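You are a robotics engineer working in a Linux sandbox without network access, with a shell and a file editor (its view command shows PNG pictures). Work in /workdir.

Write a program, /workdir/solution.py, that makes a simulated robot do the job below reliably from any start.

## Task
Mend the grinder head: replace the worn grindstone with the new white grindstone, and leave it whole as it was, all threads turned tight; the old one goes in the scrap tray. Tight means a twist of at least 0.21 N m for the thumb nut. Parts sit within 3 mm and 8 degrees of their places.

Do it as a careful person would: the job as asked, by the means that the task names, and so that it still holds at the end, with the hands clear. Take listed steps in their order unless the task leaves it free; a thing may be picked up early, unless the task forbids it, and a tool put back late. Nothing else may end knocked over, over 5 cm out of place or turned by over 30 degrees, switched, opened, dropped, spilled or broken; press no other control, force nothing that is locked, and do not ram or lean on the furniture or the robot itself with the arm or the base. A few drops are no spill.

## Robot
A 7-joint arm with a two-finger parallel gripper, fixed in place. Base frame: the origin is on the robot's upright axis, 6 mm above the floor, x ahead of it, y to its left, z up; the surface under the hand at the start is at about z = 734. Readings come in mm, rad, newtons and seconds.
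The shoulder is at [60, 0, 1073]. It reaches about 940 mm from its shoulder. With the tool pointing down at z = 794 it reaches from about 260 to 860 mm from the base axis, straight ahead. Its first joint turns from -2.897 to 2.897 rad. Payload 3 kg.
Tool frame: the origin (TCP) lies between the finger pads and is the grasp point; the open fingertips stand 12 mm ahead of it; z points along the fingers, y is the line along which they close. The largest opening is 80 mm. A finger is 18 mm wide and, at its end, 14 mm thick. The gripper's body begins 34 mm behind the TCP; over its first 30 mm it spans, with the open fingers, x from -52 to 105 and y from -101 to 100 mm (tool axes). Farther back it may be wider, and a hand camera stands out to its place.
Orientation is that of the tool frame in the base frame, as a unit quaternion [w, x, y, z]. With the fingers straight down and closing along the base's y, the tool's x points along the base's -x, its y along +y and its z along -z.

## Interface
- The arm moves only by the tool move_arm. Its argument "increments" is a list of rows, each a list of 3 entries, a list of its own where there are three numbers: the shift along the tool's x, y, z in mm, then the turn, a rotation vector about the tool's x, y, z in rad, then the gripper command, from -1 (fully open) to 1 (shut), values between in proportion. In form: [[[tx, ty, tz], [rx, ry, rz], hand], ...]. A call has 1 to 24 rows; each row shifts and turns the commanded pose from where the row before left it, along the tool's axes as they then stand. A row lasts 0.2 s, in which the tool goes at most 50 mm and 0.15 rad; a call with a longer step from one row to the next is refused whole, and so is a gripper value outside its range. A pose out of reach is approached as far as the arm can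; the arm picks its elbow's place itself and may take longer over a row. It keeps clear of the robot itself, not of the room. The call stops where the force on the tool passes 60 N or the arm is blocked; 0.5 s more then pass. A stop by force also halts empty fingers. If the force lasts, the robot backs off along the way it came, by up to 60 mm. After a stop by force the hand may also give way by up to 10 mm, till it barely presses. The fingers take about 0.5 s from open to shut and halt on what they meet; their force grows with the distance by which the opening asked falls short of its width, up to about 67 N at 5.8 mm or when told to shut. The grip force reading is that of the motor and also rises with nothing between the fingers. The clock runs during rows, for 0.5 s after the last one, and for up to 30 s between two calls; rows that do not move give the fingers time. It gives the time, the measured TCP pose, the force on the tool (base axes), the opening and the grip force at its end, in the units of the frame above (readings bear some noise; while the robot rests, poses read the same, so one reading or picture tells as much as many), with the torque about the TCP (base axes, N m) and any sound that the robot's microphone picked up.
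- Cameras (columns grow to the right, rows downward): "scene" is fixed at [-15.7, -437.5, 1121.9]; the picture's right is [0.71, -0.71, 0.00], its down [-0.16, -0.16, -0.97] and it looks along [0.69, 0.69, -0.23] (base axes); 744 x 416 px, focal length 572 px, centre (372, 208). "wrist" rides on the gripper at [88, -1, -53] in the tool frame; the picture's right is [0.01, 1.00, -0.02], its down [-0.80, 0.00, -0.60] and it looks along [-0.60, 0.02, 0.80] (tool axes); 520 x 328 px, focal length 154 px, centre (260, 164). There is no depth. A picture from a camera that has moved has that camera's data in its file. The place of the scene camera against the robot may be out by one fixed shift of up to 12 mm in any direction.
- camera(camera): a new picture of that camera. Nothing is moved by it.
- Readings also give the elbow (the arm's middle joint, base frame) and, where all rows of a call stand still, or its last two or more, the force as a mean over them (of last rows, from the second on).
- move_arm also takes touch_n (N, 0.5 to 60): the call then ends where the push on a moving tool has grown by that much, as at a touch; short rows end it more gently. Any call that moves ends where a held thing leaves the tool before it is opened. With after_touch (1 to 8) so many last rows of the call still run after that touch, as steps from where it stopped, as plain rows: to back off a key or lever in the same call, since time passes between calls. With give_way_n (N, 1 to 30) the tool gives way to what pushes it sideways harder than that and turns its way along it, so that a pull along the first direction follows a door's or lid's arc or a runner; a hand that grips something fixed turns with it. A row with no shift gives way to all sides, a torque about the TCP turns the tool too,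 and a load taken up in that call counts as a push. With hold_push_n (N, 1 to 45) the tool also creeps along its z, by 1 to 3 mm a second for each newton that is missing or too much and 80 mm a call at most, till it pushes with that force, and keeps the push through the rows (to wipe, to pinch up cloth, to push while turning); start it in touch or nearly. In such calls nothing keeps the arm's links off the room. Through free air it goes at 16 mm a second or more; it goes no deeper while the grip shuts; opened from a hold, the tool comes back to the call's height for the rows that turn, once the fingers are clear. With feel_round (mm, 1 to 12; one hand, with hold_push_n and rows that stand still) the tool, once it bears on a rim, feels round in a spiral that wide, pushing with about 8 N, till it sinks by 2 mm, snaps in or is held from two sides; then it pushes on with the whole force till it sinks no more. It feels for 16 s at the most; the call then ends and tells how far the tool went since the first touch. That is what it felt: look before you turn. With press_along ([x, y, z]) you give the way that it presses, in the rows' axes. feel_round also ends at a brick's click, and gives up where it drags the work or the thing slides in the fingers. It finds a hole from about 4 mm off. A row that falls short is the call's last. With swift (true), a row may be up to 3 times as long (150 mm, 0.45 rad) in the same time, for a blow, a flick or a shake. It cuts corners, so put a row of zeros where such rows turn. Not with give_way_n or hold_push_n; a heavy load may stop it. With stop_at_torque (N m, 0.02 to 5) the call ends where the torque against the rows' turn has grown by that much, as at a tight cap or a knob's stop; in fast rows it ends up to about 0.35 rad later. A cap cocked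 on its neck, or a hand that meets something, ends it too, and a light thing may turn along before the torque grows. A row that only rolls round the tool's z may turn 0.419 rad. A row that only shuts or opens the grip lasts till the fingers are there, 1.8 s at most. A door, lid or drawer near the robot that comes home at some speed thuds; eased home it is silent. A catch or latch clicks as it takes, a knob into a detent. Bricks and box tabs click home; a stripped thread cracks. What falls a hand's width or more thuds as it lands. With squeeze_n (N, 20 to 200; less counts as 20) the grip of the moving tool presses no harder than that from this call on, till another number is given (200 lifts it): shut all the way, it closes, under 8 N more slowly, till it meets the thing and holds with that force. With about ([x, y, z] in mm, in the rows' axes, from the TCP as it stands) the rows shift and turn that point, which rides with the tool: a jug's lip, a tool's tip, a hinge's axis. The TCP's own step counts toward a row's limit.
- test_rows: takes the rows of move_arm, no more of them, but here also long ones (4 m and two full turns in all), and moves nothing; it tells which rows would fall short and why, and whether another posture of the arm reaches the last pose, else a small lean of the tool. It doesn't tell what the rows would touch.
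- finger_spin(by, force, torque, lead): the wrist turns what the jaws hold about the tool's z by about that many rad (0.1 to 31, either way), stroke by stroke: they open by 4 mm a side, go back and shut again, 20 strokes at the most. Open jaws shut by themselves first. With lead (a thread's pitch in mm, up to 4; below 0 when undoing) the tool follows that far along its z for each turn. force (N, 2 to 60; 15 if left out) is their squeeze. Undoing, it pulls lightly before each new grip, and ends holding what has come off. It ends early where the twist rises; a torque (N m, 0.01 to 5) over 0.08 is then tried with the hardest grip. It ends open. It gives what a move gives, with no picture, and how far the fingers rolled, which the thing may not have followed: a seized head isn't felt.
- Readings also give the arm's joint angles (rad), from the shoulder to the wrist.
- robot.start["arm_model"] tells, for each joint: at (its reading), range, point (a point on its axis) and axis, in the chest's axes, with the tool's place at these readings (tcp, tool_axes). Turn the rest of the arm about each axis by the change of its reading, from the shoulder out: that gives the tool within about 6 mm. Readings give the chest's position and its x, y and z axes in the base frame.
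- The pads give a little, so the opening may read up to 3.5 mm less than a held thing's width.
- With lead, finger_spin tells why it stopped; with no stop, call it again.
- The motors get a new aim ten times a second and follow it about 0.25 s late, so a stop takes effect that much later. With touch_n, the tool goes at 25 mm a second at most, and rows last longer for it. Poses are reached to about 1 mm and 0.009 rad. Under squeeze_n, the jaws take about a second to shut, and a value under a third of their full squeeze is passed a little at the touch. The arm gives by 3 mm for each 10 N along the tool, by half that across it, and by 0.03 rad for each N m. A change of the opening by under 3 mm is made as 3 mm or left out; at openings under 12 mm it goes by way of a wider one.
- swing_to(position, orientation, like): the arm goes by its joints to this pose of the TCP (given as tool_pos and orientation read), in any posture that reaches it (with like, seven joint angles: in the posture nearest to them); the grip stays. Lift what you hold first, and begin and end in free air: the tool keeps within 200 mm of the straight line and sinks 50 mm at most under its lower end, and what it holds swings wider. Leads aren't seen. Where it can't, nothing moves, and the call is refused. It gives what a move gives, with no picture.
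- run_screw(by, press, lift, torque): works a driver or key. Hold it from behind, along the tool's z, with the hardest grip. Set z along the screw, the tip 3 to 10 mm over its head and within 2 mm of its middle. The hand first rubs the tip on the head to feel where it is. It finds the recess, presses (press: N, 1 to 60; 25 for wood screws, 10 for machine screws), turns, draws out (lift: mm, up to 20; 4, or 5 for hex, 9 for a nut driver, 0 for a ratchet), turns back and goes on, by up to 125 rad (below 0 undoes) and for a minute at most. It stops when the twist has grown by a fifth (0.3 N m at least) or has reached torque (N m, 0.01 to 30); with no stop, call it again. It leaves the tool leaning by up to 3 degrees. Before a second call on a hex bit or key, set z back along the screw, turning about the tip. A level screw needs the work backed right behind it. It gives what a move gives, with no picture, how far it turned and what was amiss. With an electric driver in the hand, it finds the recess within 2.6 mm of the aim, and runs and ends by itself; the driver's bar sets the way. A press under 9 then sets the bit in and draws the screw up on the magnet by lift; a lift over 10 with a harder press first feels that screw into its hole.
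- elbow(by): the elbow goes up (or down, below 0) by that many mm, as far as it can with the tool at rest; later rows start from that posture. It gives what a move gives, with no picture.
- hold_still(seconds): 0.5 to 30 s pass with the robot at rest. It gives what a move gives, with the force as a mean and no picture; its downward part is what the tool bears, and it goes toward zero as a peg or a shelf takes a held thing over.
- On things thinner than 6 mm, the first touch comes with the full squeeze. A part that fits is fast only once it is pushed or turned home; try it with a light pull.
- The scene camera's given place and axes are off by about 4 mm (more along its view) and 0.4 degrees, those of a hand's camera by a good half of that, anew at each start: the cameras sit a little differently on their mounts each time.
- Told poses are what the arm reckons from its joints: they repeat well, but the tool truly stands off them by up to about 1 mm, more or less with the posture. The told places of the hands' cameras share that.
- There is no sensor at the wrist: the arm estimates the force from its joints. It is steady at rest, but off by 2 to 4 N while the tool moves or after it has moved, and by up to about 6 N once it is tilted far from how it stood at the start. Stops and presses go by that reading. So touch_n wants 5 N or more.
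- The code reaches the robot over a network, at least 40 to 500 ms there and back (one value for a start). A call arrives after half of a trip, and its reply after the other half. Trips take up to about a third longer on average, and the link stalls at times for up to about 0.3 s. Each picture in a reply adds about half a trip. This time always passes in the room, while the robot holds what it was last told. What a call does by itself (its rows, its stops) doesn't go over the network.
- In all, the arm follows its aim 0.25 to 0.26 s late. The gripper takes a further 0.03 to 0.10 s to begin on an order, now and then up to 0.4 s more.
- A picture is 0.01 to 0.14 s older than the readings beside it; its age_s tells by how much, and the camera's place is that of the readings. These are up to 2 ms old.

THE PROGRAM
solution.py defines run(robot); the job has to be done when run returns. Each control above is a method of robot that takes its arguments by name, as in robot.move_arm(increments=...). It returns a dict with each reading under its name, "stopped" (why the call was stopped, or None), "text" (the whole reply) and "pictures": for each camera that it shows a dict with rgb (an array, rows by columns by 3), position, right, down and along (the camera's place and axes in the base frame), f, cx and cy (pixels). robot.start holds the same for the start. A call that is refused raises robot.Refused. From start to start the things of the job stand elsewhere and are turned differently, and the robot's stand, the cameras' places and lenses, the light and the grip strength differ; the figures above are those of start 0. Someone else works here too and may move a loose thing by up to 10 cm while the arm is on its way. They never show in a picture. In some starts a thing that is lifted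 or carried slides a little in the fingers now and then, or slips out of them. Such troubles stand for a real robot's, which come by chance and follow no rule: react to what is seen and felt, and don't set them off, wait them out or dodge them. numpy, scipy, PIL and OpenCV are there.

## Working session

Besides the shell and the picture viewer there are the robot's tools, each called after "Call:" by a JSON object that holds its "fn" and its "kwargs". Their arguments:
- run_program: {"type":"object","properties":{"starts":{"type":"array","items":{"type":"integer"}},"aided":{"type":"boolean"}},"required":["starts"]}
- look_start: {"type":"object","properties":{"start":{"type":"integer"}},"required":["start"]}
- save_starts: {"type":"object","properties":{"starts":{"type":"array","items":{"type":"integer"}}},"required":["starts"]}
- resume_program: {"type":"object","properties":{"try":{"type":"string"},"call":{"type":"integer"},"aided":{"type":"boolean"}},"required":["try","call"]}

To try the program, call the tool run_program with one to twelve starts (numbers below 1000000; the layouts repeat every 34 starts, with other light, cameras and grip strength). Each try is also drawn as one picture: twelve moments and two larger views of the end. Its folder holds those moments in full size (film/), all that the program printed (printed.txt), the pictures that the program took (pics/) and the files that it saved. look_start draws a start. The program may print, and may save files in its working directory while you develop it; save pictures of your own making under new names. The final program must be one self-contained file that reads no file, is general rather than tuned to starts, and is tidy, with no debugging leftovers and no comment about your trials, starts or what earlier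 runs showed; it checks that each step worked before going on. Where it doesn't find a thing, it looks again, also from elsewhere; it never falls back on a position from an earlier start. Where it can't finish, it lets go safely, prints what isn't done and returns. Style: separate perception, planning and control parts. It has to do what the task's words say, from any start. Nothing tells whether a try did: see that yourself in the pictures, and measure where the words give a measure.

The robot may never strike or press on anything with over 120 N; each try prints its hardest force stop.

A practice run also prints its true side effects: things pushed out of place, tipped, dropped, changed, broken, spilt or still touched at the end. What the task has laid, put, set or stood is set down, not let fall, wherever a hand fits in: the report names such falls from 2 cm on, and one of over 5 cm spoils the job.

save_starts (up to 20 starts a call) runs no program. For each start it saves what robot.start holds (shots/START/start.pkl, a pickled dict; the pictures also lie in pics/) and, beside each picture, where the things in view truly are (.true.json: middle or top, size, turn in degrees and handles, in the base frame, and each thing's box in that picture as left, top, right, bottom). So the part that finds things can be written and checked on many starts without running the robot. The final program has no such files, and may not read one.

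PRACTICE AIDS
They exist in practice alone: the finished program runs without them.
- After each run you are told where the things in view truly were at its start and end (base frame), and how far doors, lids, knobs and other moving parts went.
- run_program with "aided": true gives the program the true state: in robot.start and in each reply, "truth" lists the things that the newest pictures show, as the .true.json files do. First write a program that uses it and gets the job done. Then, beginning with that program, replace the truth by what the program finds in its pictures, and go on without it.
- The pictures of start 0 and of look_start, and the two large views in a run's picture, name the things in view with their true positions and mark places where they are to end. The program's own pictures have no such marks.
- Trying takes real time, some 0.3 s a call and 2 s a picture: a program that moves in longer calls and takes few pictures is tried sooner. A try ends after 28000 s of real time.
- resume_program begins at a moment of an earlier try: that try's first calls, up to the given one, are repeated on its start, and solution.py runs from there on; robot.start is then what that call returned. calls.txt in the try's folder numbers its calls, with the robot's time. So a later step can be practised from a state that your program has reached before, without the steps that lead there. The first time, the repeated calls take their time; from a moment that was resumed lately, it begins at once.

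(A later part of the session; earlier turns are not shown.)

View /workdir/pics/m6.png

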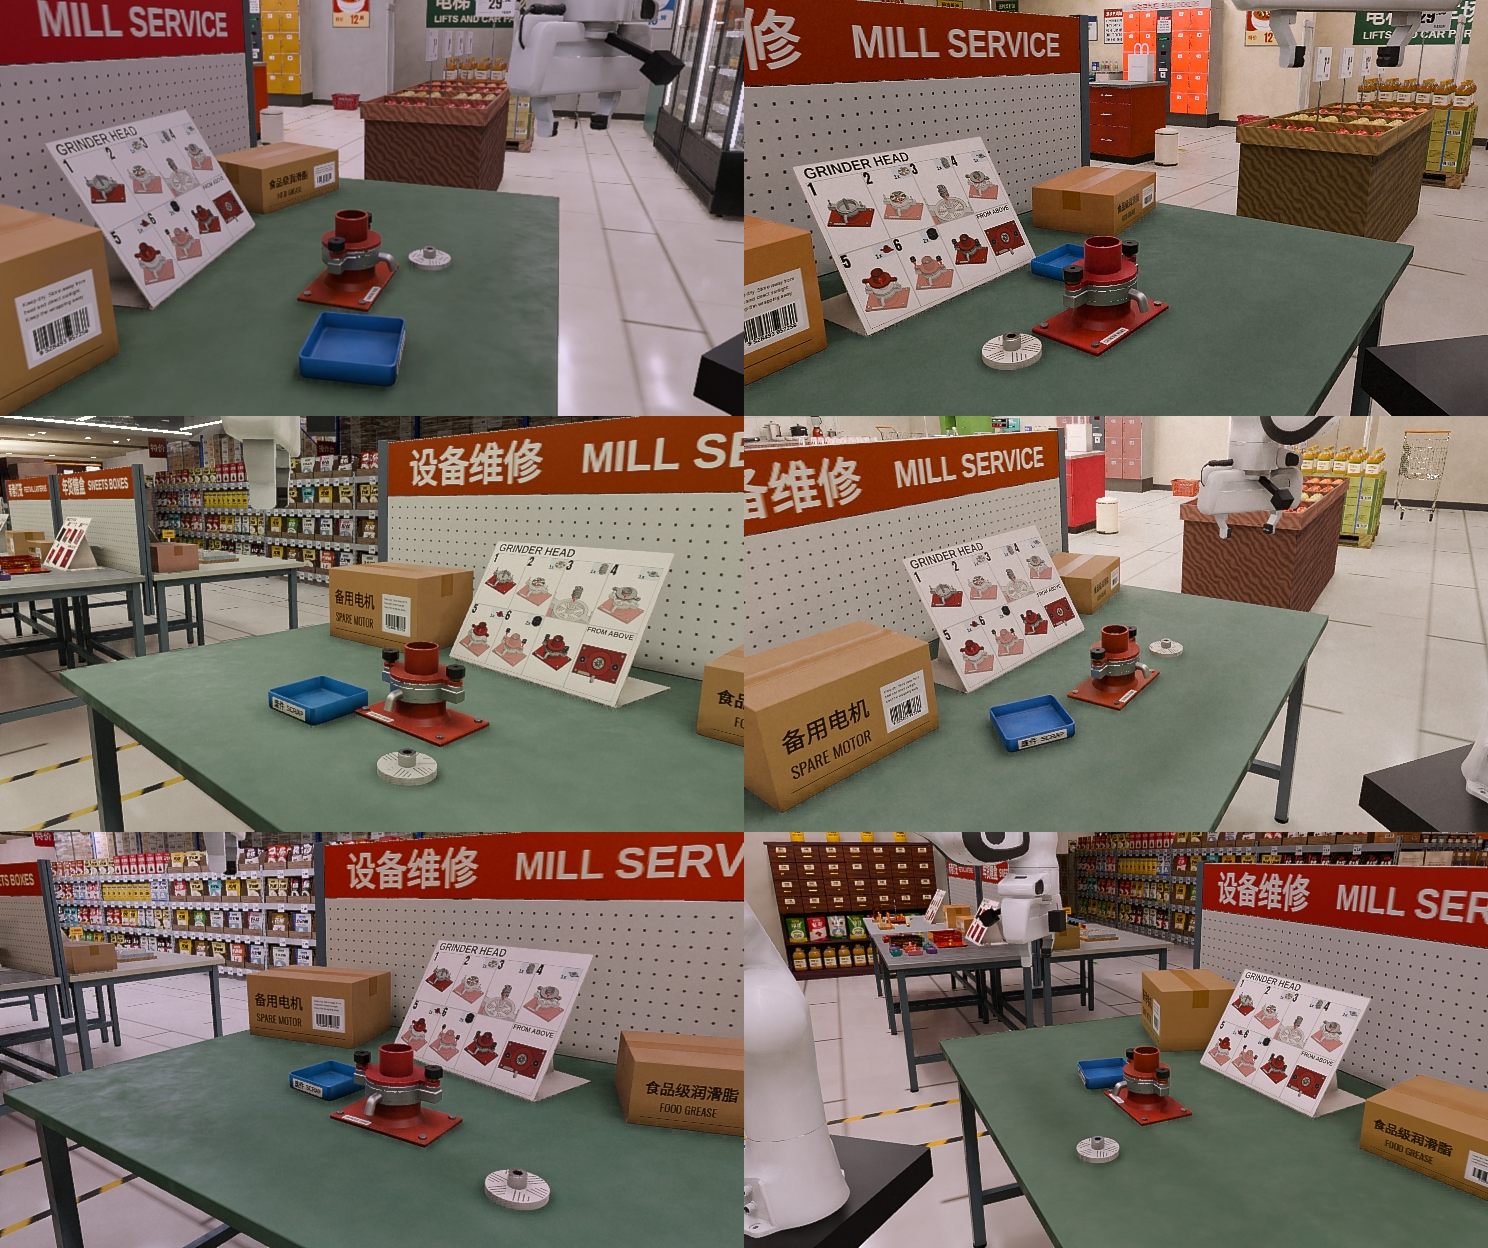

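```bash
cd /workdir && python3 -c "
import pickle,json
import numpy as np
for s in range(34):
    d=pickle.load(open(f'shots/{s}/start.pkl','rb'))
    T={}
    for c in ('scene','wrist'):
      for t in json.load(open(f'shots/{s}/pics/000_{c}.true.json'))['things']: T[t['name']]=t
    c=np.array(T['throat cover']['centre']); yaw=T['throat cover']['yaw']
    a=np.radians(yaw); u=np.array([np.cos(a),np.sin(a)]); v=np.array([-u[1],u[0]])
    def loc(p): 
        q=np.array(p[:2])-c[:2]; return np.round([q@u,q@v]).astype(int).tolist()
    def r(p): return int(np.hypot(p[0]-60,p[1]))
    print(s,'head',c[:2],'r',r(c),'yaw',yaw,'sc',T['throat cover']['size'][0],'stone',loc(T['white grindstone']['centre']),r(T['white grindstone']['centre']),'tray',loc(T['millhead scrap']['top']),r(T['millhead scrap']['top']),'robot',loc([60,0]),'z',T['white grindstone']['foot_top_z'][0], set(T)-{'white grindstone','throat cover','millhead scrap','thumb nut','upper grinding plate','feed auger','scrap tray'})
"
```

```text
0 head [704. 170.] r 666 yaw -84.0 sc 164.0 stone [150, -120] 540 tray [-267, 12] 765 robot [102, -658] z 734.0 set()
1 head [804.  18.] r 744 yaw -94.0 sc 168.0 stone [38, -173] 569 tray [-227, -27] 773 robot [70, -741] z 735.0 set()
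2 head [498. 650.] r 783 yaw -40.0 sc 165.0 stone [194, -123] 665 tray [-190, -55] 773 robot [82, -779] z 730.0 set()
3 head [559. 575.] r 761 yaw -51.0 sc 167.0 stone [212, -104] 650 tray [-207, 8] 830 robot [133, -750] z 743.0 set()
4 head [457. 528.] r 660 yaw -41.0 sc 165.0 stone [-41, -146] 520 tray [-186, -58] 644 robot [47, -659] z 737.0 set()
5 head [409. 619.] r 710 yaw -42.0 sc 167.0 stone [209, -5] 691 tray [-186, 8] 779 robot [155, -694] z 738.0 set()
6 head [619. 488.] r 742 yaw -51.0 sc 162.0 stone [135, -110] 641 tray [-217, -83] 702 robot [27, -742] z 736.0 set()
7 head [338. 566.] r 630 yaw -47.0 sc 171.0 stone [-163, 40] 738 tray [140, 178] 772 robot [224, -589] z 735.0 set()
8 head [575. 500.] r 717 yaw -50.0 sc 159.0 stone [110, -147] 571 tray [-157, -86] 663 robot [52, -716] z 748.0 set()
9 head [622. 491.] r 746 yaw -50.0 sc 172.0 stone [227, -23] 753 tray [-238, 54] 838 robot [15, -746] z 749.0 set()
10 head [504. 554.] r 709 yaw -43.0 sc 166.0 stone [255, -101] 639 tray [-196, 58] 805 robot [53, -708] z 745.0 set()
11 head [531. 510.] r 694 yaw -50.0 sc 166.0 stone [155, -189] 504 tray [-181, -18] 722 robot [88, -689] z 744.0 set()
12 head [559. 426.] r 656 yaw -50.0 sc 172.0 stone [226, -7] 685 tray [-210, -128] 570 robot [6, -656] z 732.0 set()
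13 head [570. 601.] r 788 yaw -44.0 sc 166.0 stone [167, -115] 681 tray [-188, -130] 698 robot [51, -787] z 746.0 set()
14 head [478. 532.] r 676 yaw -43.0 sc 170.0 stone [-192, 18] 735 tray [174, 47] 730 robot [57, -674] z 734.0 set()
15 head [495. 489.] r 654 yaw -52.0 sc 171.0 stone [76, -279] 367 tray [-268, -19] 733 robot [118, -644] z 737.0 set()
16 head [537. 595.] r 762 yaw -51.0 sc 164.0 stone [196, -90] 656 tray [-189, 54] 873 robot [162, -745] z 731.0 set()
17 head [529. 436.] r 640 yaw -50.0 sc 164.0 stone [123, -193] 455 tray [-56, -168] 479 robot [33, -640] z 747.0 set()
18 head [420. 574.] r 677 yaw -41.0 sc 165.0 stone [186, -33] 641 tray [-203, -55] 687 robot [105, -669] z 746.0 set()
19 head [539. 584.] r 755 yaw -43.0 sc 160.0 stone [149, -159] 602 tray [-194, 12] 802 robot [48, -754] z 735.0 set()
20 head [554. 608.] r 783 yaw -41.0 sc 164.0 stone [74, -172] 613 tray [-200, -104] 715 robot [26, -783] z 749.0 set()
21 head [583. 538.] r 750 yaw -48.0 sc 163.0 stone [168, -7] 750 tray [-238, -29] 774 robot [50, -749] z 734.0 set()
22 head [559. 590.] r 772 yaw -45.0 sc 166.0 stone [175, -204] 577 tray [-189, -93] 723 robot [64, -770] z 738.0 set()
23 head [482. 588.] r 723 yaw -48.0 sc 162.0 stone [240, -19] 692 tray [-229, -18] 788 robot [155, -707] z 745.0 set()
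24 head [419. 660.] r 751 yaw -40.0 sc 160.0 stone [203, -75] 663 tray [-207, -72] 753 robot [149, -736] z 739.0 set()
25 head [580. 495.] r 717 yaw -48.0 sc 160.0 stone [198, -72] 669 tray [-148, -136] 605 robot [20, -718] z 743.0 set()
26 head [425. 651.] r 746 yaw -40.0 sc 163.0 stone [183, -92] 642 tray [-245, -36] 796 robot [139, -733] z 735.0 set()Traceback (most recent call last):
  File "<string>", line 14, in <module>
    print(s,'head',c[:2],'r',r(c),'yaw',yaw,'sc',T['throat cover']['size'][0],'stone',loc(T['white grindstone']['centre']),r(T['white grindstone']['centre']),'tray',loc(T['millhead scrap']['top']),r(T['millhead scrap']['top']),'robot',loc([60,0]),'z',T['white grindstone']['foot_top_z'][0], set(T)-{'white grindstone','throat cover','millhead scrap','thumb nut','upper grinding plate','feed auger','scrap tray'})
                                                                                                                                                                         ~^^^^^^^^^^^^^^^^^^
KeyError: 'millhead scrap'
```

```bash
mkdir -p /workdir/dev && cd /workdir && cat > dev/lib0.py <<'EOF'
import numpy as np, pickle, os, json
from scipy.spatial.transform import Rotation as Rot

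def rot_of(q): return Rot.from_quat([q[1],q[2],q[3],q[0]]).as_matrix()
def down(psi, tilt=0.0):
    c,s=np.cos(psi),np.sin(psi)
    R=np.array([[-c,-s,0],[-s,c,0],[0,0,-1.]])
    return R@Rot.from_rotvec([0,tilt,0]).as_matrix()
def hand_for(gap): return float(np.clip(1-gap/40.,-1,1))
class Arm:
    def __init__(s,robot):
        s.r=robot; s.last=robot.start; s.hand=hand_for(robot.start['finger_gap']); s.truth={}; s.n=0; s.note(robot.start)
        if robot.start['grasp_force']>5: s.hand=1.0
    def note(s,rep):
        if 'tool_pos' in rep: s.last=rep
        if 'truth' in rep:
            t=rep['truth']; t=t['things'] if isinstance(t,dict) and 'things' in t else t
            s.newest=t
            nuts=[x for x in t if x['name']=='thumb nut']
            for x in t: s.truth[x['name']]=x
            if nuts: s.truth['nuts']=nuts
        return rep
    @property
    def p(s): return np.array(s.last['tool_pos'],float)
    @property
    def R(s): return rot_of(s.last['orientation'])
    def show(s,tag=''):
        l=s.last
        print(tag,'t',l['clock'],'p',l['tool_pos'],'q',l['orientation'],'F',l['force'],'M',l['moment'],'gap',l['finger_gap'],'gf',l['grasp_force'],'q7',l['joint angles'][6],'stop',l['stopped'])
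    def go(s,p=None,R=None,gap=None,step=45.,turn=0.14,**kw):
        p0,R0=s.p,s.R
        p=p0 if p is None else np.array(p,float); R=R0 if R is None else R
        if gap is not None: s.hand=hand_for(gap)
        rv=Rot.from_matrix(R0.T@R).as_rotvec()
        n=max(1,int(np.ceil(max(np.linalg.norm(p-p0)/step,np.linalg.norm(rv)/turn))))
        rows=[]
        for i in range(n):
            Ri=R0@Rot.from_rotvec(rv*i/n).as_matrix()
            rows.append([(Ri.T@(p-p0)/n).tolist(),(rv/n).tolist(),s.hand])
        for k in range(0,n,24):
            rep=s.note(s.r.move_arm(increments=rows[k:k+24],**kw))
            if rep['stopped']: break
        return rep
    def grip(s,gap,n=1,**kw):
        s.hand=hand_for(gap)
        return s.note(s.r.move_arm(increments=[[[0,0,0],[0,0,0],s.hand]]*n,**kw))
    def pic(s,cam='wrist',tag=None):
        rep=s.note(s.r.camera(camera=cam))
        s.n+=1
        if tag:
            pickle.dump(dict(pic=rep['pictures'][cam],p=s.p,R=s.R,gap=s.last['finger_gap'],truth=rep.get('truth')),open(f'{tag}.pkl','wb'))
        return rep['pictures'][cam]
EOF
cat > dev/e1.py <<'EOF'
def run(robot):
    a=Arm(robot)
    print(os.getcwd(), robot.start.keys())
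    print(robot.start['truth'])
    T=a.truth
    c=np.array(T['throat cover']['centre']); yaw=np.radians(T['throat cover']['yaw']); psi=yaw+np.pi/2
    st=np.array(T['white grindstone']['centre'])
    rep=a.go([st[0],st[1],900],down(psi)); print(rep['text']); print(rep.keys(), list(rep['pictures']))
    a.go([st[0],st[1],900],down(psi)); a.show()
    a.go([st[0],st[1],900],down(psi)); a.show()
    a.go([st[0]+20,st[1],785],down(psi)); a.show()
    rep=robot.camera(camera='wrist'); print(rep['text'], rep.keys())
    a.go([st[0],st[1],950],down(psi)); a.show()
    a.go([c[0],c[1],950],down(psi)); a.show()
    a.go([c[0]+60,c[1],885],down(psi)); a.show()
    a.go([c[0],c[1],885],down(psi)); a.show()
    a.go([c[0]-100,c[1],1000],down(psi,0.6)); a.show()
    a.go([c[0]+90,c[1],980],down(psi,-0.3)); a.show()
EOF
cat dev/lib0.py dev/e1.py > solution.py
```

```text
(no output)
```

Call:
{"fn": "run_program", "kwargs": {"starts": [0], "aided": true}}

```text
start 0: the program ran to its end; ended at 18 s after 11 calls; force stops 0; side effects: none; picture: runs/003_start0/film.png
truly, at the start (base frame, mm): white grindstone middle [600.0, 8.0, 749.0], turned 161.0 degrees; upper grinding plate middle [704.0, 170.0, 815.0], turned -84.0 degrees; throat cover middle [704.0, 170.0, 837.0], turned -84.0 degrees; thumb nut middle [697.0, 240.0, 831.0], turned 107.0 degrees; thumb nut middle [711.0, 99.0, 832.0], turned -29.0 degrees; millhead scrap top [688.0, 437.0, 738.0], turned -54.0 degrees
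truly, at the end (base frame, mm): white grindstone middle [600.0, 8.0, 749.0], turned 161.0 degrees; feed auger middle [704.0, 170.0, 834.0], turned -84.0 degrees; upper grinding plate middle [704.0, 170.0, 815.0], turned -84.0 degrees; throat cover middle [704.0, 170.0, 837.0], turned -84.0 degrees; thumb nut middle [697.0, 240.0, 831.0], turned 107.0 degrees; thumb nut middle [711.0, 99.0, 832.0], turned -29.0 degrees; leaflet middle [977.0, 184.0, 868.0], turned -88.0 degrees; scrap tray middle [688.0, 437.0, 749.0], turned -54.0 degrees
throat cover', 'centre': [704.0, 170.0, 837.0], 'size': [164.0, 103.0, 50.0], 'yaw': -84.0, 'tilt': 0, 'foot_top_z': [813.0, 862.0]}, {'name': 'thumb nut', 'centre': [697.0, 240.0, 831.0], 'size': [30.0, 30.0, 21.0], 'yaw': 107.0, 'tilt': 0, 'foot_top_z': [821.0, 842.0]}, {'name': 'thumb nut', 'centre': [711.0, 99.0, 832.0], 'size': [30.0, 30.0, 21.0], 'yaw': -29.0, 'tilt': 0, 'foot_top_z': [821.0, 843.0]}, {'name': 'millhead scrap', 'top': [688.0, 437.0, 738.0], 'size': [121.0, 121.0], 'yaw': -54.0}]
clock: 2.7
tool_pos: [599.6, 8.5, 899.5]
orientation: [-0.003, -0.051, 0.999, -0.001]
force: [0.3, 0.3, 0.0]
moment: [0.07, 0.2, -0.08]
finger_gap: 80.1
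grasp_force: 0.0
joint angles: [-0.113, 0.236, 0.129, 2.253, -0.052, 0.661, -0.051]
elbow: [214.1, -7.0, 1360.9]
joints allow a turn about the tool's z of: [2.269, -4.189]
chest position: [0.0, 0.1, 1072.9]
chest axes: [[1.0, 0.0001, 0.0], [-0.0001, 1.0, 0.0], [0.0, 0.0, 1.0]]
dict_keys(['stopped', 'text', 'clock', 'tool_pos', 'orientation', 'force', 'moment', 'finger_gap', 'grasp_force', 'joint angles', 'elbow', "joints allow a turn about the tool's z of", 'chest position', 'chest axes', 'truth', 'pictures']) []
 t 3.8 p [600.5, 7.5, 901.2] q [0.002, -0.052, 0.999, 0.003] F [-0.7, -0.5, 0.0] M [0.06, -0.11, 0.0] gap 80.1 gf 0.0 q7 -0.061 stop None
 t 5.0 p [600.0, 7.4, 899.6] q [0.001, -0.054, 0.999, -0.002] F [0.8, 2.1, 1.0] M [-0.25, 0.08, -0.05] gap 80.1 gf 0.0 q7 -0.054 stop None
 t 6.5 p [620.0, 8.8, 785.1] q [0.0, -0.054, 0.999, -0.002] F [-0.6, 0.4, 2.8] M [-0.02, 0.1, 0.05] gap 80.1 gf 0.0 q7 -0.014 stop None
taken dict_keys(['stopped', 'text', 'taken', 'truth', 'pictures'])
 t 8.8 p [599.4, 7.4, 949.0] q [0.001, -0.05, 0.999, 0.001] F [-0.3, 1.5, -0.8] M [-0.15, 0.07, -0.02] gap 80.1 gf 0.1 q7 -0.07 stop None
 t 10.7 p [704.7, 170.0, 951.5] q [-0.002, -0.052, 0.999, -0.001] F [-1.3, 0.7, 0.4] M [0.13, -0.05, -0.05] gap 80.1 gf 0.1 q7 0.22 stop None
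 t 12.2 p [763.2, 170.1, 883.5] q [-0.001, -0.053, 0.999, 0.002] F [0.8, 1.2, -0.1] M [-0.22, 0.12, -0.09] gap 80.1 gf 0.0 q7 0.199 stop None
 t 13.5 p [704.3, 170.1, 885.8] q [0.004, -0.053, 0.999, -0.001] F [2.7, 0.9, 0.7] M [-0.05, 0.26, 0.02] gap 80.1 gf 0.1 q7 0.232 stop None
 t 15.5 p [604.9, 169.8, 1000.9] q [-0.296, -0.051, 0.954, -0.015] F [0.9, 2.4, 0.4] M [-0.2, 0.01, 0.1] gap 80.1 gf 0.1 q7 0.211 stop None
 t 17.8 p [794.2, 170.1, 979.9] q [0.145, -0.05, 0.988, 0.009] F [-0.3, 0.3, -0.8] M [0.11, 0.09, 0.01] gap 80.1 gf 0.1 q7 0.232 stop None
```

```bash
cd /workdir && ls -R runs/003_start0 | head -40; head -c 600 runs/003_start0/printed.txt; cat runs/003_start0/calls.txt | cut -c1-200
cat > dev/e1.py <<'EOF'
def run(robot):
    a=Arm(robot)
    T=a.truth
    c=np.array(T['throat cover']['centre']); yaw=np.radians(T['throat cover']['yaw']); psi=yaw+np.pi/2
    st=np.array(T['white grindstone']['centre'])
    a.go([st[0],st[1],900],down(psi)); a.show(); a.pic(tag='a0')
    for i in range(3):
        a.note(robot.move_arm(increments=[[[0,0,0],[0,0,0],-1]])); a.show('zero')
    for i in range(8):
        a.note(robot.move_arm(increments=[[[0.3,0,0],[0,0,0],-1]])); a.show('x+.3')
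    for i in range(8):
        a.note(robot.move_arm(increments=[[[-0.3,0,0],[0,0,0],-1]])); a.show('x-.3')
    for i in range(4):
        a.note(robot.move_arm(increments=[[[0,0,20],[0,0,0],-1]])); a.show('z+20')
        a.note(robot.move_arm(increments=[[[0,0,-20],[0,0,0],-1]])); a.show('z-20')
    for i in range(3):
        a.note(robot.move_arm(increments=[[[0,0,4],[0,0,0],-1]]*5)); a.show('z+20 slow')
    a.note(robot.hold_still(seconds=2)); a.show('hold')
    a.go([st[0]+20,st[1],785],down(psi)); a.show(); a.pic(tag='a1')
    a.go([st[0]+70,st[1],785],down(psi)); a.show(); a.pic(tag='a2')
    a.go([st[0],st[1],950],down(psi)); a.show(); a.pic(tag='a3')
    a.go([c[0],c[1],950],down(psi)); a.show(); a.pic(tag='a4')
    a.go([c[0]+70,c[1],885],down(psi)); a.show(); a.pic(tag='a5')
    a.go([c[0],c[1],885],down(psi)); a.show(); a.pic(tag='a6'); a.pic('scene')
    a.go([c[0]+150,c[1],940],down(psi,-0.5)); a.show(); a.pic(tag='a7')
EOF
cat dev/lib0.py dev/e1.py > solution.py
```

```text
runs/003_start0:
calls.txt
film
film.png
pics
printed.txt
solution.py

runs/003_start0/film:
00_0s.png
01_0s.png
02_6s.png
03_6s.png
04_6s.png
05_12s.png
06_12s.png
07_18s.png
08_18s.png
09_18s.png
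10_18s.png
11_18s.png

runs/003_start0/pics:
000_scene.json
000_scene.png
000_wrist.json
000_wrist.png
006_wrist.json
006_wrist.png
/workdir/runs/003_start0 dict_keys(['stopped', 'text', 'clock', 'tool_pos', 'orientation', 'force', 'moment', 'finger_gap', 'grasp_force', 'joint angles', 'elbow', 'chest position', 'chest axes', 'truth', 'pictures', 'arm_model'])
[{'name': 'white grindstone', 'centre': [600.0, 8.0, 749.0], 'size': [80.0, 80.0, 29.0], 'yaw': 161.0, 'tilt': 0, 'foot_top_z': [734.0, 763.0]}, {'name': 'upper grinding plate', 'centre': [704.0, 170.0, 815.0], 'size': [164.0, 103.0, 30.0], 'yaw': -84.0, 'tilt': 0, 'foot_top_z': [800.0, 830.0]}, {'name': 'throat cover', 'centre': [704.0, 170.0, 837.0], 'size': [164.01 2.7 s move_arm
2 3.8 s move_arm
3 5.0 s move_arm
4 6.5 s move_arm
5 6.9 s camera
6 8.8 s move_arm
7 10.7 s move_arm
8 12.2 s move_arm
9 13.5 s move_arm
10 15.5 s move_arm
11 17.8 s move_arm
```

Call:
{"fn": "run_program", "kwargs": {"starts": [0], "aided": true}}

```text
start 0: the program ran to its end; ended at 60 s after 48 calls; force stops 0; side effects: none; picture: runs/004_start0/film.png
truly, at the start (base frame, mm): white grindstone middle [600.0, 8.0, 749.0], turned 161.0 degrees; upper grinding plate middle [704.0, 170.0, 815.0], turned -84.0 degrees; throat cover middle [704.0, 170.0, 837.0], turned -84.0 degrees; thumb nut middle [697.0, 240.0, 831.0], turned 107.0 degrees; thumb nut middle [711.0, 99.0, 832.0], turned -29.0 degrees; millhead scrap top [688.0, 437.0, 738.0], turned -54.0 degrees
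truly, at the end (base frame, mm): white grindstone middle [600.0, 8.0, 749.0], turned 161.0 degrees; upper grinding plate middle [704.0, 170.0, 815.0], turned -84.0 degrees; throat cover middle [704.0, 170.0, 837.0], turned -84.0 degrees; thumb nut middle [697.0, 240.0, 831.0], turned 107.0 degrees; thumb nut middle [711.0, 99.0, 832.0], turned -29.0 degrees; leaflet middle [977.0, 184.0, 868.0], turned -88.0 degrees; scrap tray middle [688.0, 437.0, 749.0], turned -54.0 degrees
 2.2, -0.8] M [-0.12, 0.19, 0.01] gap 80.1 gf 0.1 q7 -0.052 stop None
z+20 t 28.2 p [599.8, 8.0, 880.2] q [-0.002, -0.052, 0.999, -0.001] F [-0.4, 2.1, 1.6] M [-0.3, 0.0, 0.04] gap 80.1 gf 0.1 q7 -0.045 stop None
z-20 t 29.3 p [599.6, 8.2, 900.1] q [-0.002, -0.051, 0.999, -0.001] F [2.2, 3.0, -2.3] M [-0.37, 0.4, 0.03] gap 80.1 gf 0.2 q7 -0.052 stop None
z+20 t 30.4 p [599.7, 8.1, 880.3] q [-0.003, -0.052, 0.999, -0.001] F [-0.3, 1.2, 2.3] M [-0.14, 0.1, 0.06] gap 80.1 gf 0.0 q7 -0.045 stop None
z-20 t 31.5 p [599.7, 8.1, 899.7] q [-0.002, -0.051, 0.999, -0.001] F [0.0, 2.2, 1.7] M [-0.18, -0.02, 0.03] gap 80.1 gf 0.0 q7 -0.052 stop None
z+20 t 32.6 p [599.8, 8.3, 880.4] q [-0.002, -0.052, 0.999, -0.001] F [0.8, 1.8, 0.2] M [-0.17, 0.12, 0.08] gap 80.1 gf 0.0 q7 -0.047 stop None
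z-20 t 33.8 p [599.9, 8.2, 900.5] q [-0.002, -0.051, 0.999, -0.001] F [0.7, 0.6, -1.4] M [-0.1, 0.06, 0.23] gap 80.1 gf 0.0 q7 -0.052 stop None
z+20 slow t 35.8 p [599.9, 7.9, 880.1] q [-0.002, -0.052, 0.999, -0.001] F [0.0, 1.2, 1.6] M [-0.16, 0.02, -0.01] gap 80.1 gf 0.0 q7 -0.047 stop None
z+20 slow t 37.8 p [600.0, 7.8, 859.7] q [-0.002, -0.051, 0.999, -0.001] F [-0.5, 3.0, 3.0] M [-0.35, 0.11, -0.15] gap 80.1 gf 0.0 q7 -0.04 stop None
z+20 slow t 39.7 p [600.1, 7.9, 840.4] q [-0.002, -0.051, 0.999, -0.001] F [-0.4, 3.8, 2.1] M [-0.41, 0.1, 0.18] gap 80.1 gf 0.1 q7 -0.033 stop None
hold t 42.6 p [600.1, 7.8, 840.6] q [-0.002, -0.051, 0.999, -0.001] F [-0.4, 3.8, 2.1] M [-0.42, 0.09, 0.18] gap 80.1 gf 0.1 q7 -0.033 stop None
 t 44.0 p [620.2, 8.4, 785.0] q [0.002, -0.052, 0.999, 0.002] F [2.6, 0.9, 0.5] M [-0.07, 0.37, -0.13] gap 80.1 gf 0.2 q7 -0.023 stop None
 t 45.9 p [669.8, 8.1, 784.8] q [-0.003, -0.056, 0.998, -0.001] F [0.9, 1.7, -0.1] M [-0.11, 0.21, -0.03] gap 80.1 gf 0.0 q7 -0.031 stop None
 t 48.2 p [598.9, 8.5, 948.7] q [0.003, -0.052, 0.999, -0.001] F [1.9, -0.3, 2.4] M [0.11, 0.0, -0.07] gap 80.1 gf 0.1 q7 -0.07 stop None
 t 51.5 p [704.5, 168.1, 951.1] q [0.003, -0.051, 0.999, 0.0] F [1.0, 1.2, 0.4] M [0.0, 0.17, -0.19] gap 80.1 gf 0.0 q7 0.218 stop None
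 t 54.4 p [773.7, 171.4, 884.8] q [-0.004, -0.051, 0.999, 0.002] F [0.2, 2.3, 2.1] M [-0.25, -0.06, -0.07] gap 80.1 gf 0.0 q7 0.197 stop None
 t 56.3 p [703.6, 168.9, 884.7] q [0.002, -0.053, 0.999, 0.0] F [3.1, 1.6, 1.3] M [-0.02, 0.4, -0.03] gap 80.1 gf 0.0 q7 0.227 stop None
 t 59.4 p [855.2, 171.5, 940.0] q [0.245, -0.052, 0.968, 0.012] F [1.3, 0.4, 0.8] M [-0.1, 0.35, -0.14] gap 80.1 gf 0.0 q7 0.26 stop None
```

```bash
cd /workdir && cut -c1-150 runs/004_start0/printed.txt | head -24; ls runs/004_start0 runs/004_start0/pics
cat > dev/mont.py <<'EOF'
import sys,pickle,glob
from PIL import Image, ImageDraw
def load(f):
    if f.endswith('.pkl'): return Image.fromarray(pickle.load(open(f,'rb'))['pic']['rgb'])
    return Image.open(f).convert('RGB')
out=sys.argv[1]; cols=int(sys.argv[2]); sc=float(sys.argv[3]); fs=sys.argv[4:]
crop=None
if fs[0].startswith('crop='): crop=tuple(map(int,fs[0][5:].split(','))); fs=fs[1:]
ims=[load(f) for f in fs]
if crop: ims=[i.crop(crop) for i in ims]
ims=[i.resize((int(i.width*sc),int(i.height*sc)),Image.BICUBIC) for i in ims]
w=max(i.width for i in ims);h=max(i.height for i in ims)
W=Image.new('RGB',(w*cols,h*((len(ims)+cols-1)//cols)))
for k,i in enumerate(ims):
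    ImageDraw.Draw(i).text((3,3),'/'.join(fs[k].replace('pics/','').split('/')[-2:]),fill=(255,255,0))
    W.paste(i,((k%cols)*w,(k//cols)*h))
W.save(out)
EOF
python3 dev/mont.py pics/t.png 2 1.5 runs/004_start0/a[0-7].pkl
```

```text
 t 2.7 p [599.6, 8.5, 899.5] q [-0.003, -0.051, 0.999, -0.001] F [0.3, 0.3, 0.0] M [0.07, 0.2, -0.08] gap 80.1 gf 0.0 q7 -0.051 stop None
zero t 4.4 p [599.7, 8.1, 899.7] q [-0.002, -0.051, 0.999, -0.001] F [0.2, 0.4, -0.1] M [0.09, 0.2, -0.09] gap 80.1 gf 0.0 q7 -0.052 stop None
zero t 5.6 p [599.7, 8.1, 899.7] q [-0.002, -0.051, 0.999, -0.001] F [0.3, 0.4, -0.1] M [0.09, 0.21, -0.08] gap 80.1 gf 0.0 q7 -0.052 stop None
zero t 6.8 p [599.7, 8.1, 899.7] q [-0.002, -0.051, 0.999, -0.001] F [0.3, 0.4, -0.1] M [0.08, 0.21, -0.07] gap 80.1 gf 0.0 q7 -0.052 stop None
x+.3 t 7.9 p [599.7, 8.1, 899.7] q [-0.002, -0.051, 0.999, -0.001] F [0.2, 0.3, 0.0] M [0.1, 0.2, -0.07] gap 80.1 gf 0.2 q7 -0.052 stop None
x+.3 t 9.0 p [599.7, 8.1, 899.7] q [-0.002, -0.051, 0.999, -0.001] F [0.3, 0.4, -0.1] M [0.08, 0.21, -0.07] gap 80.1 gf 0.0 q7 -0.052 stop None
x+.3 t 10.1 p [599.7, 8.1, 899.7] q [-0.002, -0.051, 0.999, -0.001] F [0.2, 0.3, 0.0] M [0.09, 0.21, -0.07] gap 80.1 gf 0.1 q7 -0.052 stop None
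x+.3 t 11.2 p [599.0, 7.5, 899.9] q [-0.002, -0.051, 0.999, -0.001] F [-0.4, 1.7, 1.0] M [0.02, 0.06, 0.04] gap 80.1 gf 0.0 q7 -0.054 stop None
x+.3 t 12.4 p [599.0, 7.5, 899.8] q [-0.002, -0.051, 0.999, -0.001] F [-0.4, 1.6, 0.9] M [0.02, 0.06, 0.03] gap 80.1 gf 0.1 q7 -0.054 stop None
x+.3 t 13.5 p [598.3, 8.3, 900.1] q [-0.002, -0.051, 0.999, -0.001] F [1.7, -0.5, 1.9] M [0.13, 0.23, 0.07] gap 80.1 gf 0.0 q7 -0.052 stop None
x+.3 t 14.6 p [598.3, 8.2, 900.0] q [-0.002, -0.051, 0.999, -0.001] F [1.7, -0.5, 1.9] M [0.13, 0.23, 0.07] gap 80.1 gf 0.1 q7 -0.052 stop None
x+.3 t 15.7 p [597.8, 7.6, 899.8] q [-0.002, -0.051, 0.999, -0.001] F [1.6, 1.1, -0.7] M [-0.11, 0.23, 0.05] gap 80.1 gf 0.1 q7 -0.054 stop None
x-.3 t 16.9 p [597.8, 7.6, 899.7] q [-0.002, -0.051, 0.999, -0.001] F [1.7, 1.2, -0.7] M [-0.1, 0.23, 0.05] gap 80.1 gf 0.0 q7 -0.054 stop None
x-.3 t 18.0 p [598.3, 8.1, 899.8] q [-0.002, -0.051, 0.999, -0.001] F [1.9, 1.1, -1.7] M [-0.1, 0.28, 0.1] gap 80.1 gf 0.0 q7 -0.052 stop None
x-.3 t 19.1 p [598.3, 8.1, 899.9] q [-0.002, -0.051, 0.999, -0.001] F [1.9, 1.1, -1.7] M [-0.09, 0.28, 0.1] gap 80.1 gf 0.1 q7 -0.052 stop None
x-.3 t 20.3 p [598.3, 8.1, 899.9] q [-0.002, -0.051, 0.999, -0.001] F [1.9, 1.1, -1.6] M [-0.09, 0.28, 0.1] gap 80.1 gf 0.0 q7 -0.052 stop None
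x-.3 t 21.5 p [599.1, 7.5, 899.9] q [-0.002, -0.051, 0.999, -0.001] F [-0.7, 0.2, -0.5] M [0.02, 0.05, 0.03] gap 80.1 gf 0.1 q7 -0.054 stop None
x-.3 t 22.6 p [599.1, 7.5, 900.0] q [-0.002, -0.051, 0.999, -0.001] F [-0.7, 0.2, -0.6] M [0.03, 0.05, 0.02] gap 80.1 gf 0.0 q7 -0.054 stop None
x-.3 t 23.7 p [599.7, 8.3, 899.7] q [-0.002, -0.051, 0.999, -0.001] F [-0.7, -0.8, 0.9] M [-0.02, 0.09, 0.06] gap 80.1 gf 0.0 q7 -0.052 stop None
x-.3 t 24.8 p [599.7, 8.3, 899.8] q [-0.002, -0.051, 0.999, -0.001] F [-0.6, -0.8, 0.8] M [-0.01, 0.09, 0.05] gap 80.1 gf 0.0 q7 -0.052 stop None
z+20 t 25.9 p [599.7, 8.2, 880.4] q [-0.002, -0.052, 0.999, -0.001] F [-1.1, 1.3, 1.9] M [-0.05, -0.2, 0.1] gap 80.1 gf 0.1 q7 -0.045 stop None
z-20 t 27.0 p [599.6, 8.2, 900.0] q [-0.002, -0.051, 0.999, -0.001] F [1.9, 2.2, -0.8] M [-0.12, 0.19, 0.01] gap 80.1 gf 0.1 q7 -0.052 stop None
z+20 t 28.2 p [599.8, 8.0, 880.2] q [-0.002, -0.052, 0.999, -0.001] F [-0.4, 2.1, 1.6] M [-0.3, 0.0, 0.04] gap 80.1 gf 0.1 q7 -0.045 stop None
z-20 t 29.3 p [599.6, 8.2, 900.1] q [-0.002, -0.051, 0.999, -0.001] F [2.2, 3.0, -2.3] M [-0.37, 0.4, 0.03] gap 80.1 gf 0.2 q7 -0.052 stop None
runs/004_start0:
a0.pkl
a1.pkl
a2.pkl
a3.pkl
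a4.pkl
a5.pkl
a6.pkl
a7.pkl
calls.txt
film
film.png
pics
printed.txt
solution.py

runs/004_start0/pics:
000_scene.json
000_scene.png
000_wrist.json
000_wrist.png
002_wrist.json
002_wrist.png
042_wrist.json
042_wrist.png
045_wrist.json
045_wrist.png
047_wrist.json
047_wrist.png
050_wrist.json
050_wrist.png
052_wrist.json
052_wrist.png
054_wrist.json
054_wrist.png
056_scene.json
056_scene.png
058_wrist.json
058_wrist.png
```

View /workdir/pics/t.png

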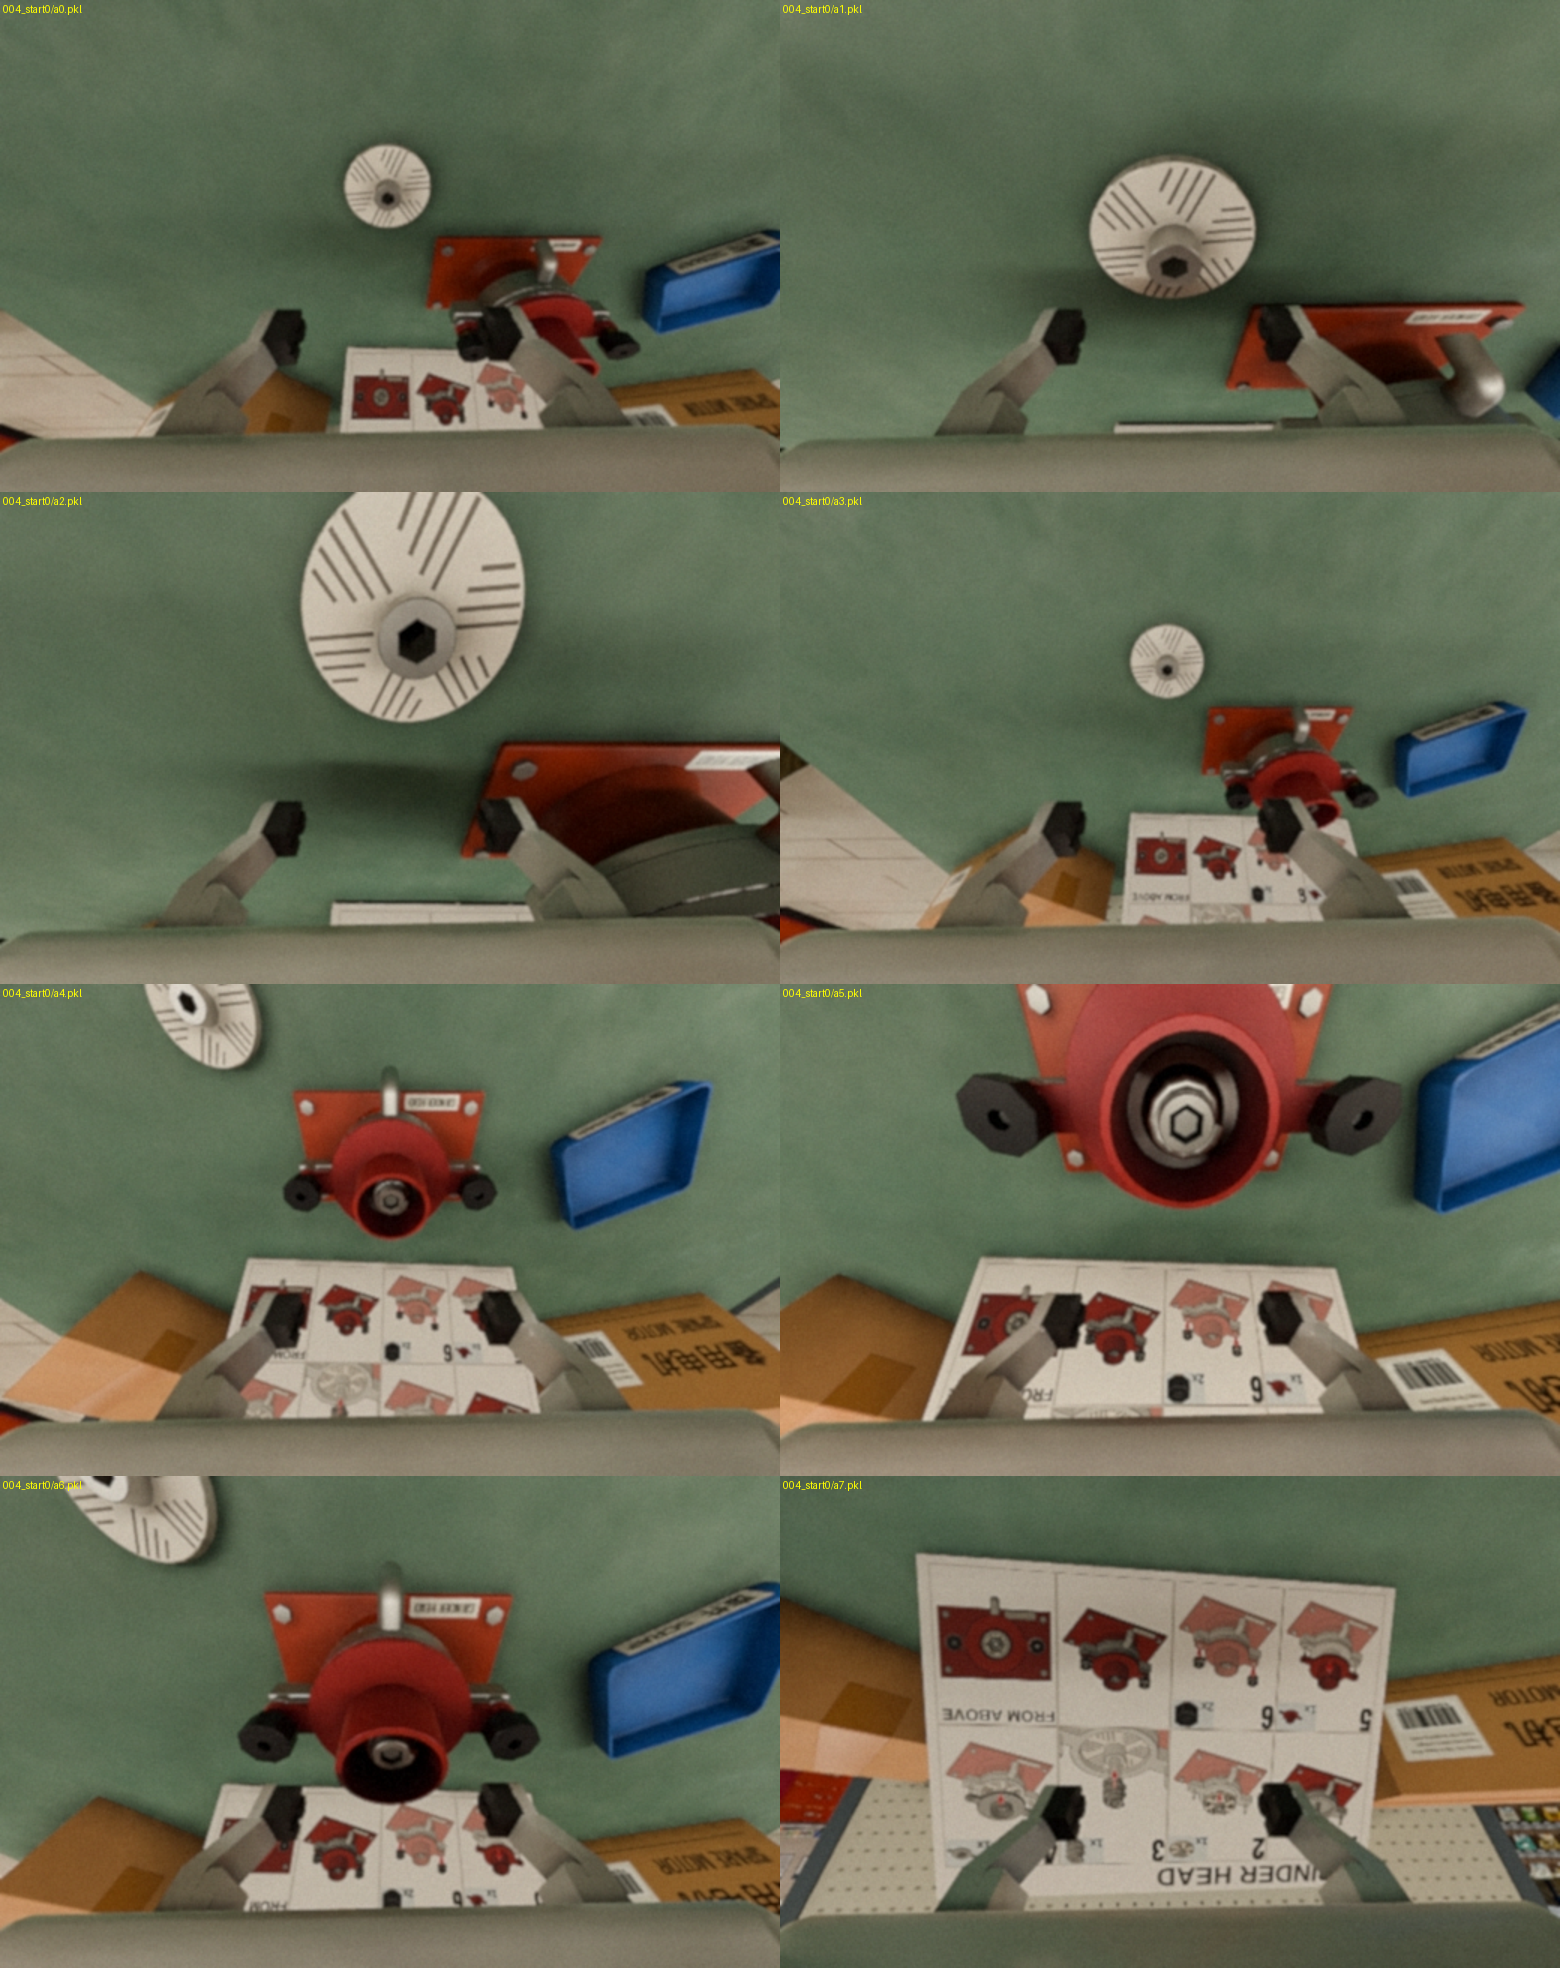

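```bash
cd /workdir && python3 - <<'EOF'
s=open('dev/lib0.py').read()
s=s.replace("s.n=0; s.note(robot.start)","s.n=0; s.note(robot.start); s.sync()")
s=s.replace("    def show(","    def sync(s): s.cp,s.cR=s.p,s.R; s.k=1\n    def show(")
s=s.replace("p0,R0=s.p,s.R\n","p0,R0=s.cp,s.cR\n")
s=s.replace("""            if rep['stopped']: break
        return rep""","""            if rep['stopped']: break
        if rep['stopped'] or 'hold_push_n' in kw or 'give_way_n' in kw: s.sync(); s.k=0
        else:
            s.k+=1; g=max(1/s.k,0.25) if np.linalg.norm(rep['force'])<7 else 0
            s.cp=p+g*(s.p-p); s.cR=R@Rot.from_rotvec(g*Rot.from_matrix(R.T@s.R).as_rotvec()).as_matrix()
        return rep""")
s+='''    def tell(s,rep):
        print('   >>',' | '.join(l for l in rep['text'].split('\\n') if not l.startswith(('chest','elbow','clock','orient'))))
    def tr(s,*names):
        for t in s.newest:
            if not names or any(n in t['name'] for n in names): print('   T',{k:v for k,v in t.items() if k!='box'})
'''
open('dev/lib0.py','w').write(s)
EOF
cat > dev/e1.py <<'EOF'
def run(robot):
    a=Arm(robot)
    T=a.truth
    c=np.array(T['throat cover']['centre']); yaw=np.radians(T['throat cover']['yaw']); psi=yaw+np.pi/2
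    nuts=[np.array(n['centre']) for n in T['nuts']]
    spots=[[560,290],[560,340]]
    for i,n in enumerate(nuts):
        a.go([n[0],n[1],900],down(psi),gap=40); a.show(); 
        a.go([n[0],n[1],860]); a.show(); a.pic(tag=f'n{i}a')
        a.go([n[0],n[1],n[2]+6],step=8); a.show(); a.pic(tag=f'n{i}b'); a.pic('scene',tag=f'n{i}c')
        for k in range(4):
            rep=a.note(robot.finger_spin(by=-25,force=30,lead=-1.5)); a.tell(rep); a.sync()
            a.pic(tag=f'n{i}d{k}'); a.tr('nut')
            if rep['grasp_force']>5: break
        a.hand=1
        a.go(a.cp+[0,0,30],step=8); a.show(); a.pic(tag=f'n{i}e'); a.tr('nut')
        a.go([n[0],n[1],900],down(psi)); a.pic(tag=f'n{i}f')
        a.go(spots[i]+[900]); a.go(spots[i]+[760]); 
        rep=a.go(spots[i]+[740],step=2,touch_n=6); a.tell(rep)
        a.grip(45); a.show(); a.go(spots[i]+[790]); a.pic(tag=f'n{i}g'); a.tr('nut')
        a.go(spots[i]+[900])
    a.pic('scene',tag='end')
    a.go([c[0],c[1],900]);a.pic(tag='end2')
    a.grip(80)
EOF
cat dev/lib0.py dev/e1.py > solution.py
```

```text
(no output)
```

Call:
{"fn": "run_program", "kwargs": {"starts": [0], "aided": true}}

```text
start 0: the program ran to its end; ended at 267 s after 46 calls; force stops 0; side effects: none; picture: runs/005_start0/film.png
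truly, at the start (base frame, mm): white grindstone middle [600.0, 8.0, 749.0], turned 161.0 degrees; upper grinding plate middle [704.0, 170.0, 815.0], turned -84.0 degrees; throat cover middle [704.0, 170.0, 837.0], turned -84.0 degrees; thumb nut middle [697.0, 240.0, 831.0], turned 107.0 degrees; thumb nut middle [711.0, 99.0, 832.0], turned -29.0 degrees; millhead scrap top [688.0, 437.0, 738.0], turned -54.0 degrees
truly, at the end (base frame, mm): white grindstone middle [600.0, 8.0, 749.0], turned 161.0 degrees; feed auger middle [704.0, 170.0, 834.0], turned -84.0 degrees; upper grinding plate middle [704.0, 170.0, 815.0], turned -84.0 degrees; throat cover middle [704.0, 169.0, 837.0], turned -84.0 degrees; thumb nut middle [651.0, 405.0, 753.0], turned 159.0 degrees; thumb nut middle [711.0, 99.0, 832.0], turned -29.0 degrees; scrap tray middle [685.0, 438.0, 749.0], turned -54.0 degrees; leaflet middle [977.0, 184.0, 868.0], turned -88.0 degrees
501] | joints allow a turn about the tool's z of: [6.283, 0.0] | stopped in row 4: the force on the tool changed by as much as was asked; the commanded pose now lies on the row's line, as far along as the tool got
 t 232.2 p [657.2, 397.2, 777.9] q [-0.014, 0.74, 0.672, 0.006] F [1.2, 1.3, 0.3] M [-0.11, 0.12, 0.09] gap 45.1 gf 0.2 q7 -3.501 stop None
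   T {'name': 'thumb nut', 'centre': [651.0, 405.0, 753.0], 'size': [30.0, 30.0, 21.0], 'yaw': 159.0, 'tilt': 59, 'foot_top_z': [732.0, 775.0]}
   T {'name': 'thumb nut', 'centre': [711.0, 99.0, 832.0], 'size': [30.0, 30.0, 21.0], 'yaw': -29.0, 'tilt': 0, 'foot_top_z': [821.0, 843.0]}
 t 237.6 p [581.7, 263.5, 900.7] q [-0.012, 0.651, 0.759, 0.006] F [-0.1, 2.0, -1.3] M [-0.2, -0.03, 0.01] gap 40.2 gf 0.1 q7 -3.646 stop None
 t 238.9 p [564.3, 223.9, 874.5] q [-0.011, 0.655, 0.755, 0.005] F [-0.2, 1.8, 1.6] M [-0.11, 0.0, 0.03] gap 40.2 gf 0.0 q7 -3.646 stop None
 t 240.9 p [564.5, 217.7, 871.1] q [-0.011, 0.659, 0.752, 0.005] F [-0.1, 1.7, 0.5] M [-0.2, -0.15, -0.11] gap 40.2 gf 0.1 q7 -3.644 stop None
   >> tool_pos: [564.5, 217.7, 871.2] | force: [-0.2, 1.8, 0.5] | mean force: [-0.23, 1.81, 0.54] | moment: [-0.21, -0.16, -0.11] | finger_gap: 0.0 | grasp_force: 34.0 | joint angles: [-0.899, 1.723, 1.642, 2.11, -1.648, 1.693, -3.644] | fingers rolled: 0.0 | strokes: 0 | stopped: the jaws are shut, and hold nothing
   T {'name': 'thumb nut', 'centre': [711.0, 99.0, 832.0], 'size': [30.0, 30.0, 21.0], 'yaw': -29.0, 'tilt': 0, 'foot_top_z': [821.0, 843.0]}
 t 249.1 p [564.0, 217.7, 900.5] q [-0.01, 0.659, 0.752, 0.004] F [0.7, 0.3, -1.4] M [0.08, 0.12, -0.09] gap 0.0 gf 34.2 q7 -3.641 stop None
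   T {'name': 'thumb nut', 'centre': [711.0, 99.0, 832.0], 'size': [30.0, 30.0, 21.0], 'yaw': -29.0, 'tilt': 0, 'foot_top_z': [821.0, 843.0]}
   >> tool_pos: [603.8, 309.1, 746.5] | force: [3.1, 2.0, 1.0] | moment: [-0.03, 0.2, 0.05] | finger_gap: 0.0 | grasp_force: 33.8 | joint angles: [-0.504, 1.429, 1.211, 1.766, -1.484, 1.182, -3.62] | joints allow a turn about the tool's z of: [5.76, 0.0] | stopped in row 11: the force on the tool changed by as much as was asked; the commanded pose now lies on the row's line, as far along as the tool got
 t 259.3 p [603.8, 309.0, 746.6] q [-0.007, 0.662, 0.749, 0.003] F [1.6, 1.3, 1.8] M [0.06, 0.13, 0.01] gap 45.1 gf 0.2 q7 -3.62 stop None
   T {'name': 'thumb nut', 'centre': [651.0, 405.0, 753.0], 'size': [30.0, 30.0, 21.0], 'yaw': 159.0, 'tilt': 59, 'foot_top_z': [732.0, 775.0]}
```

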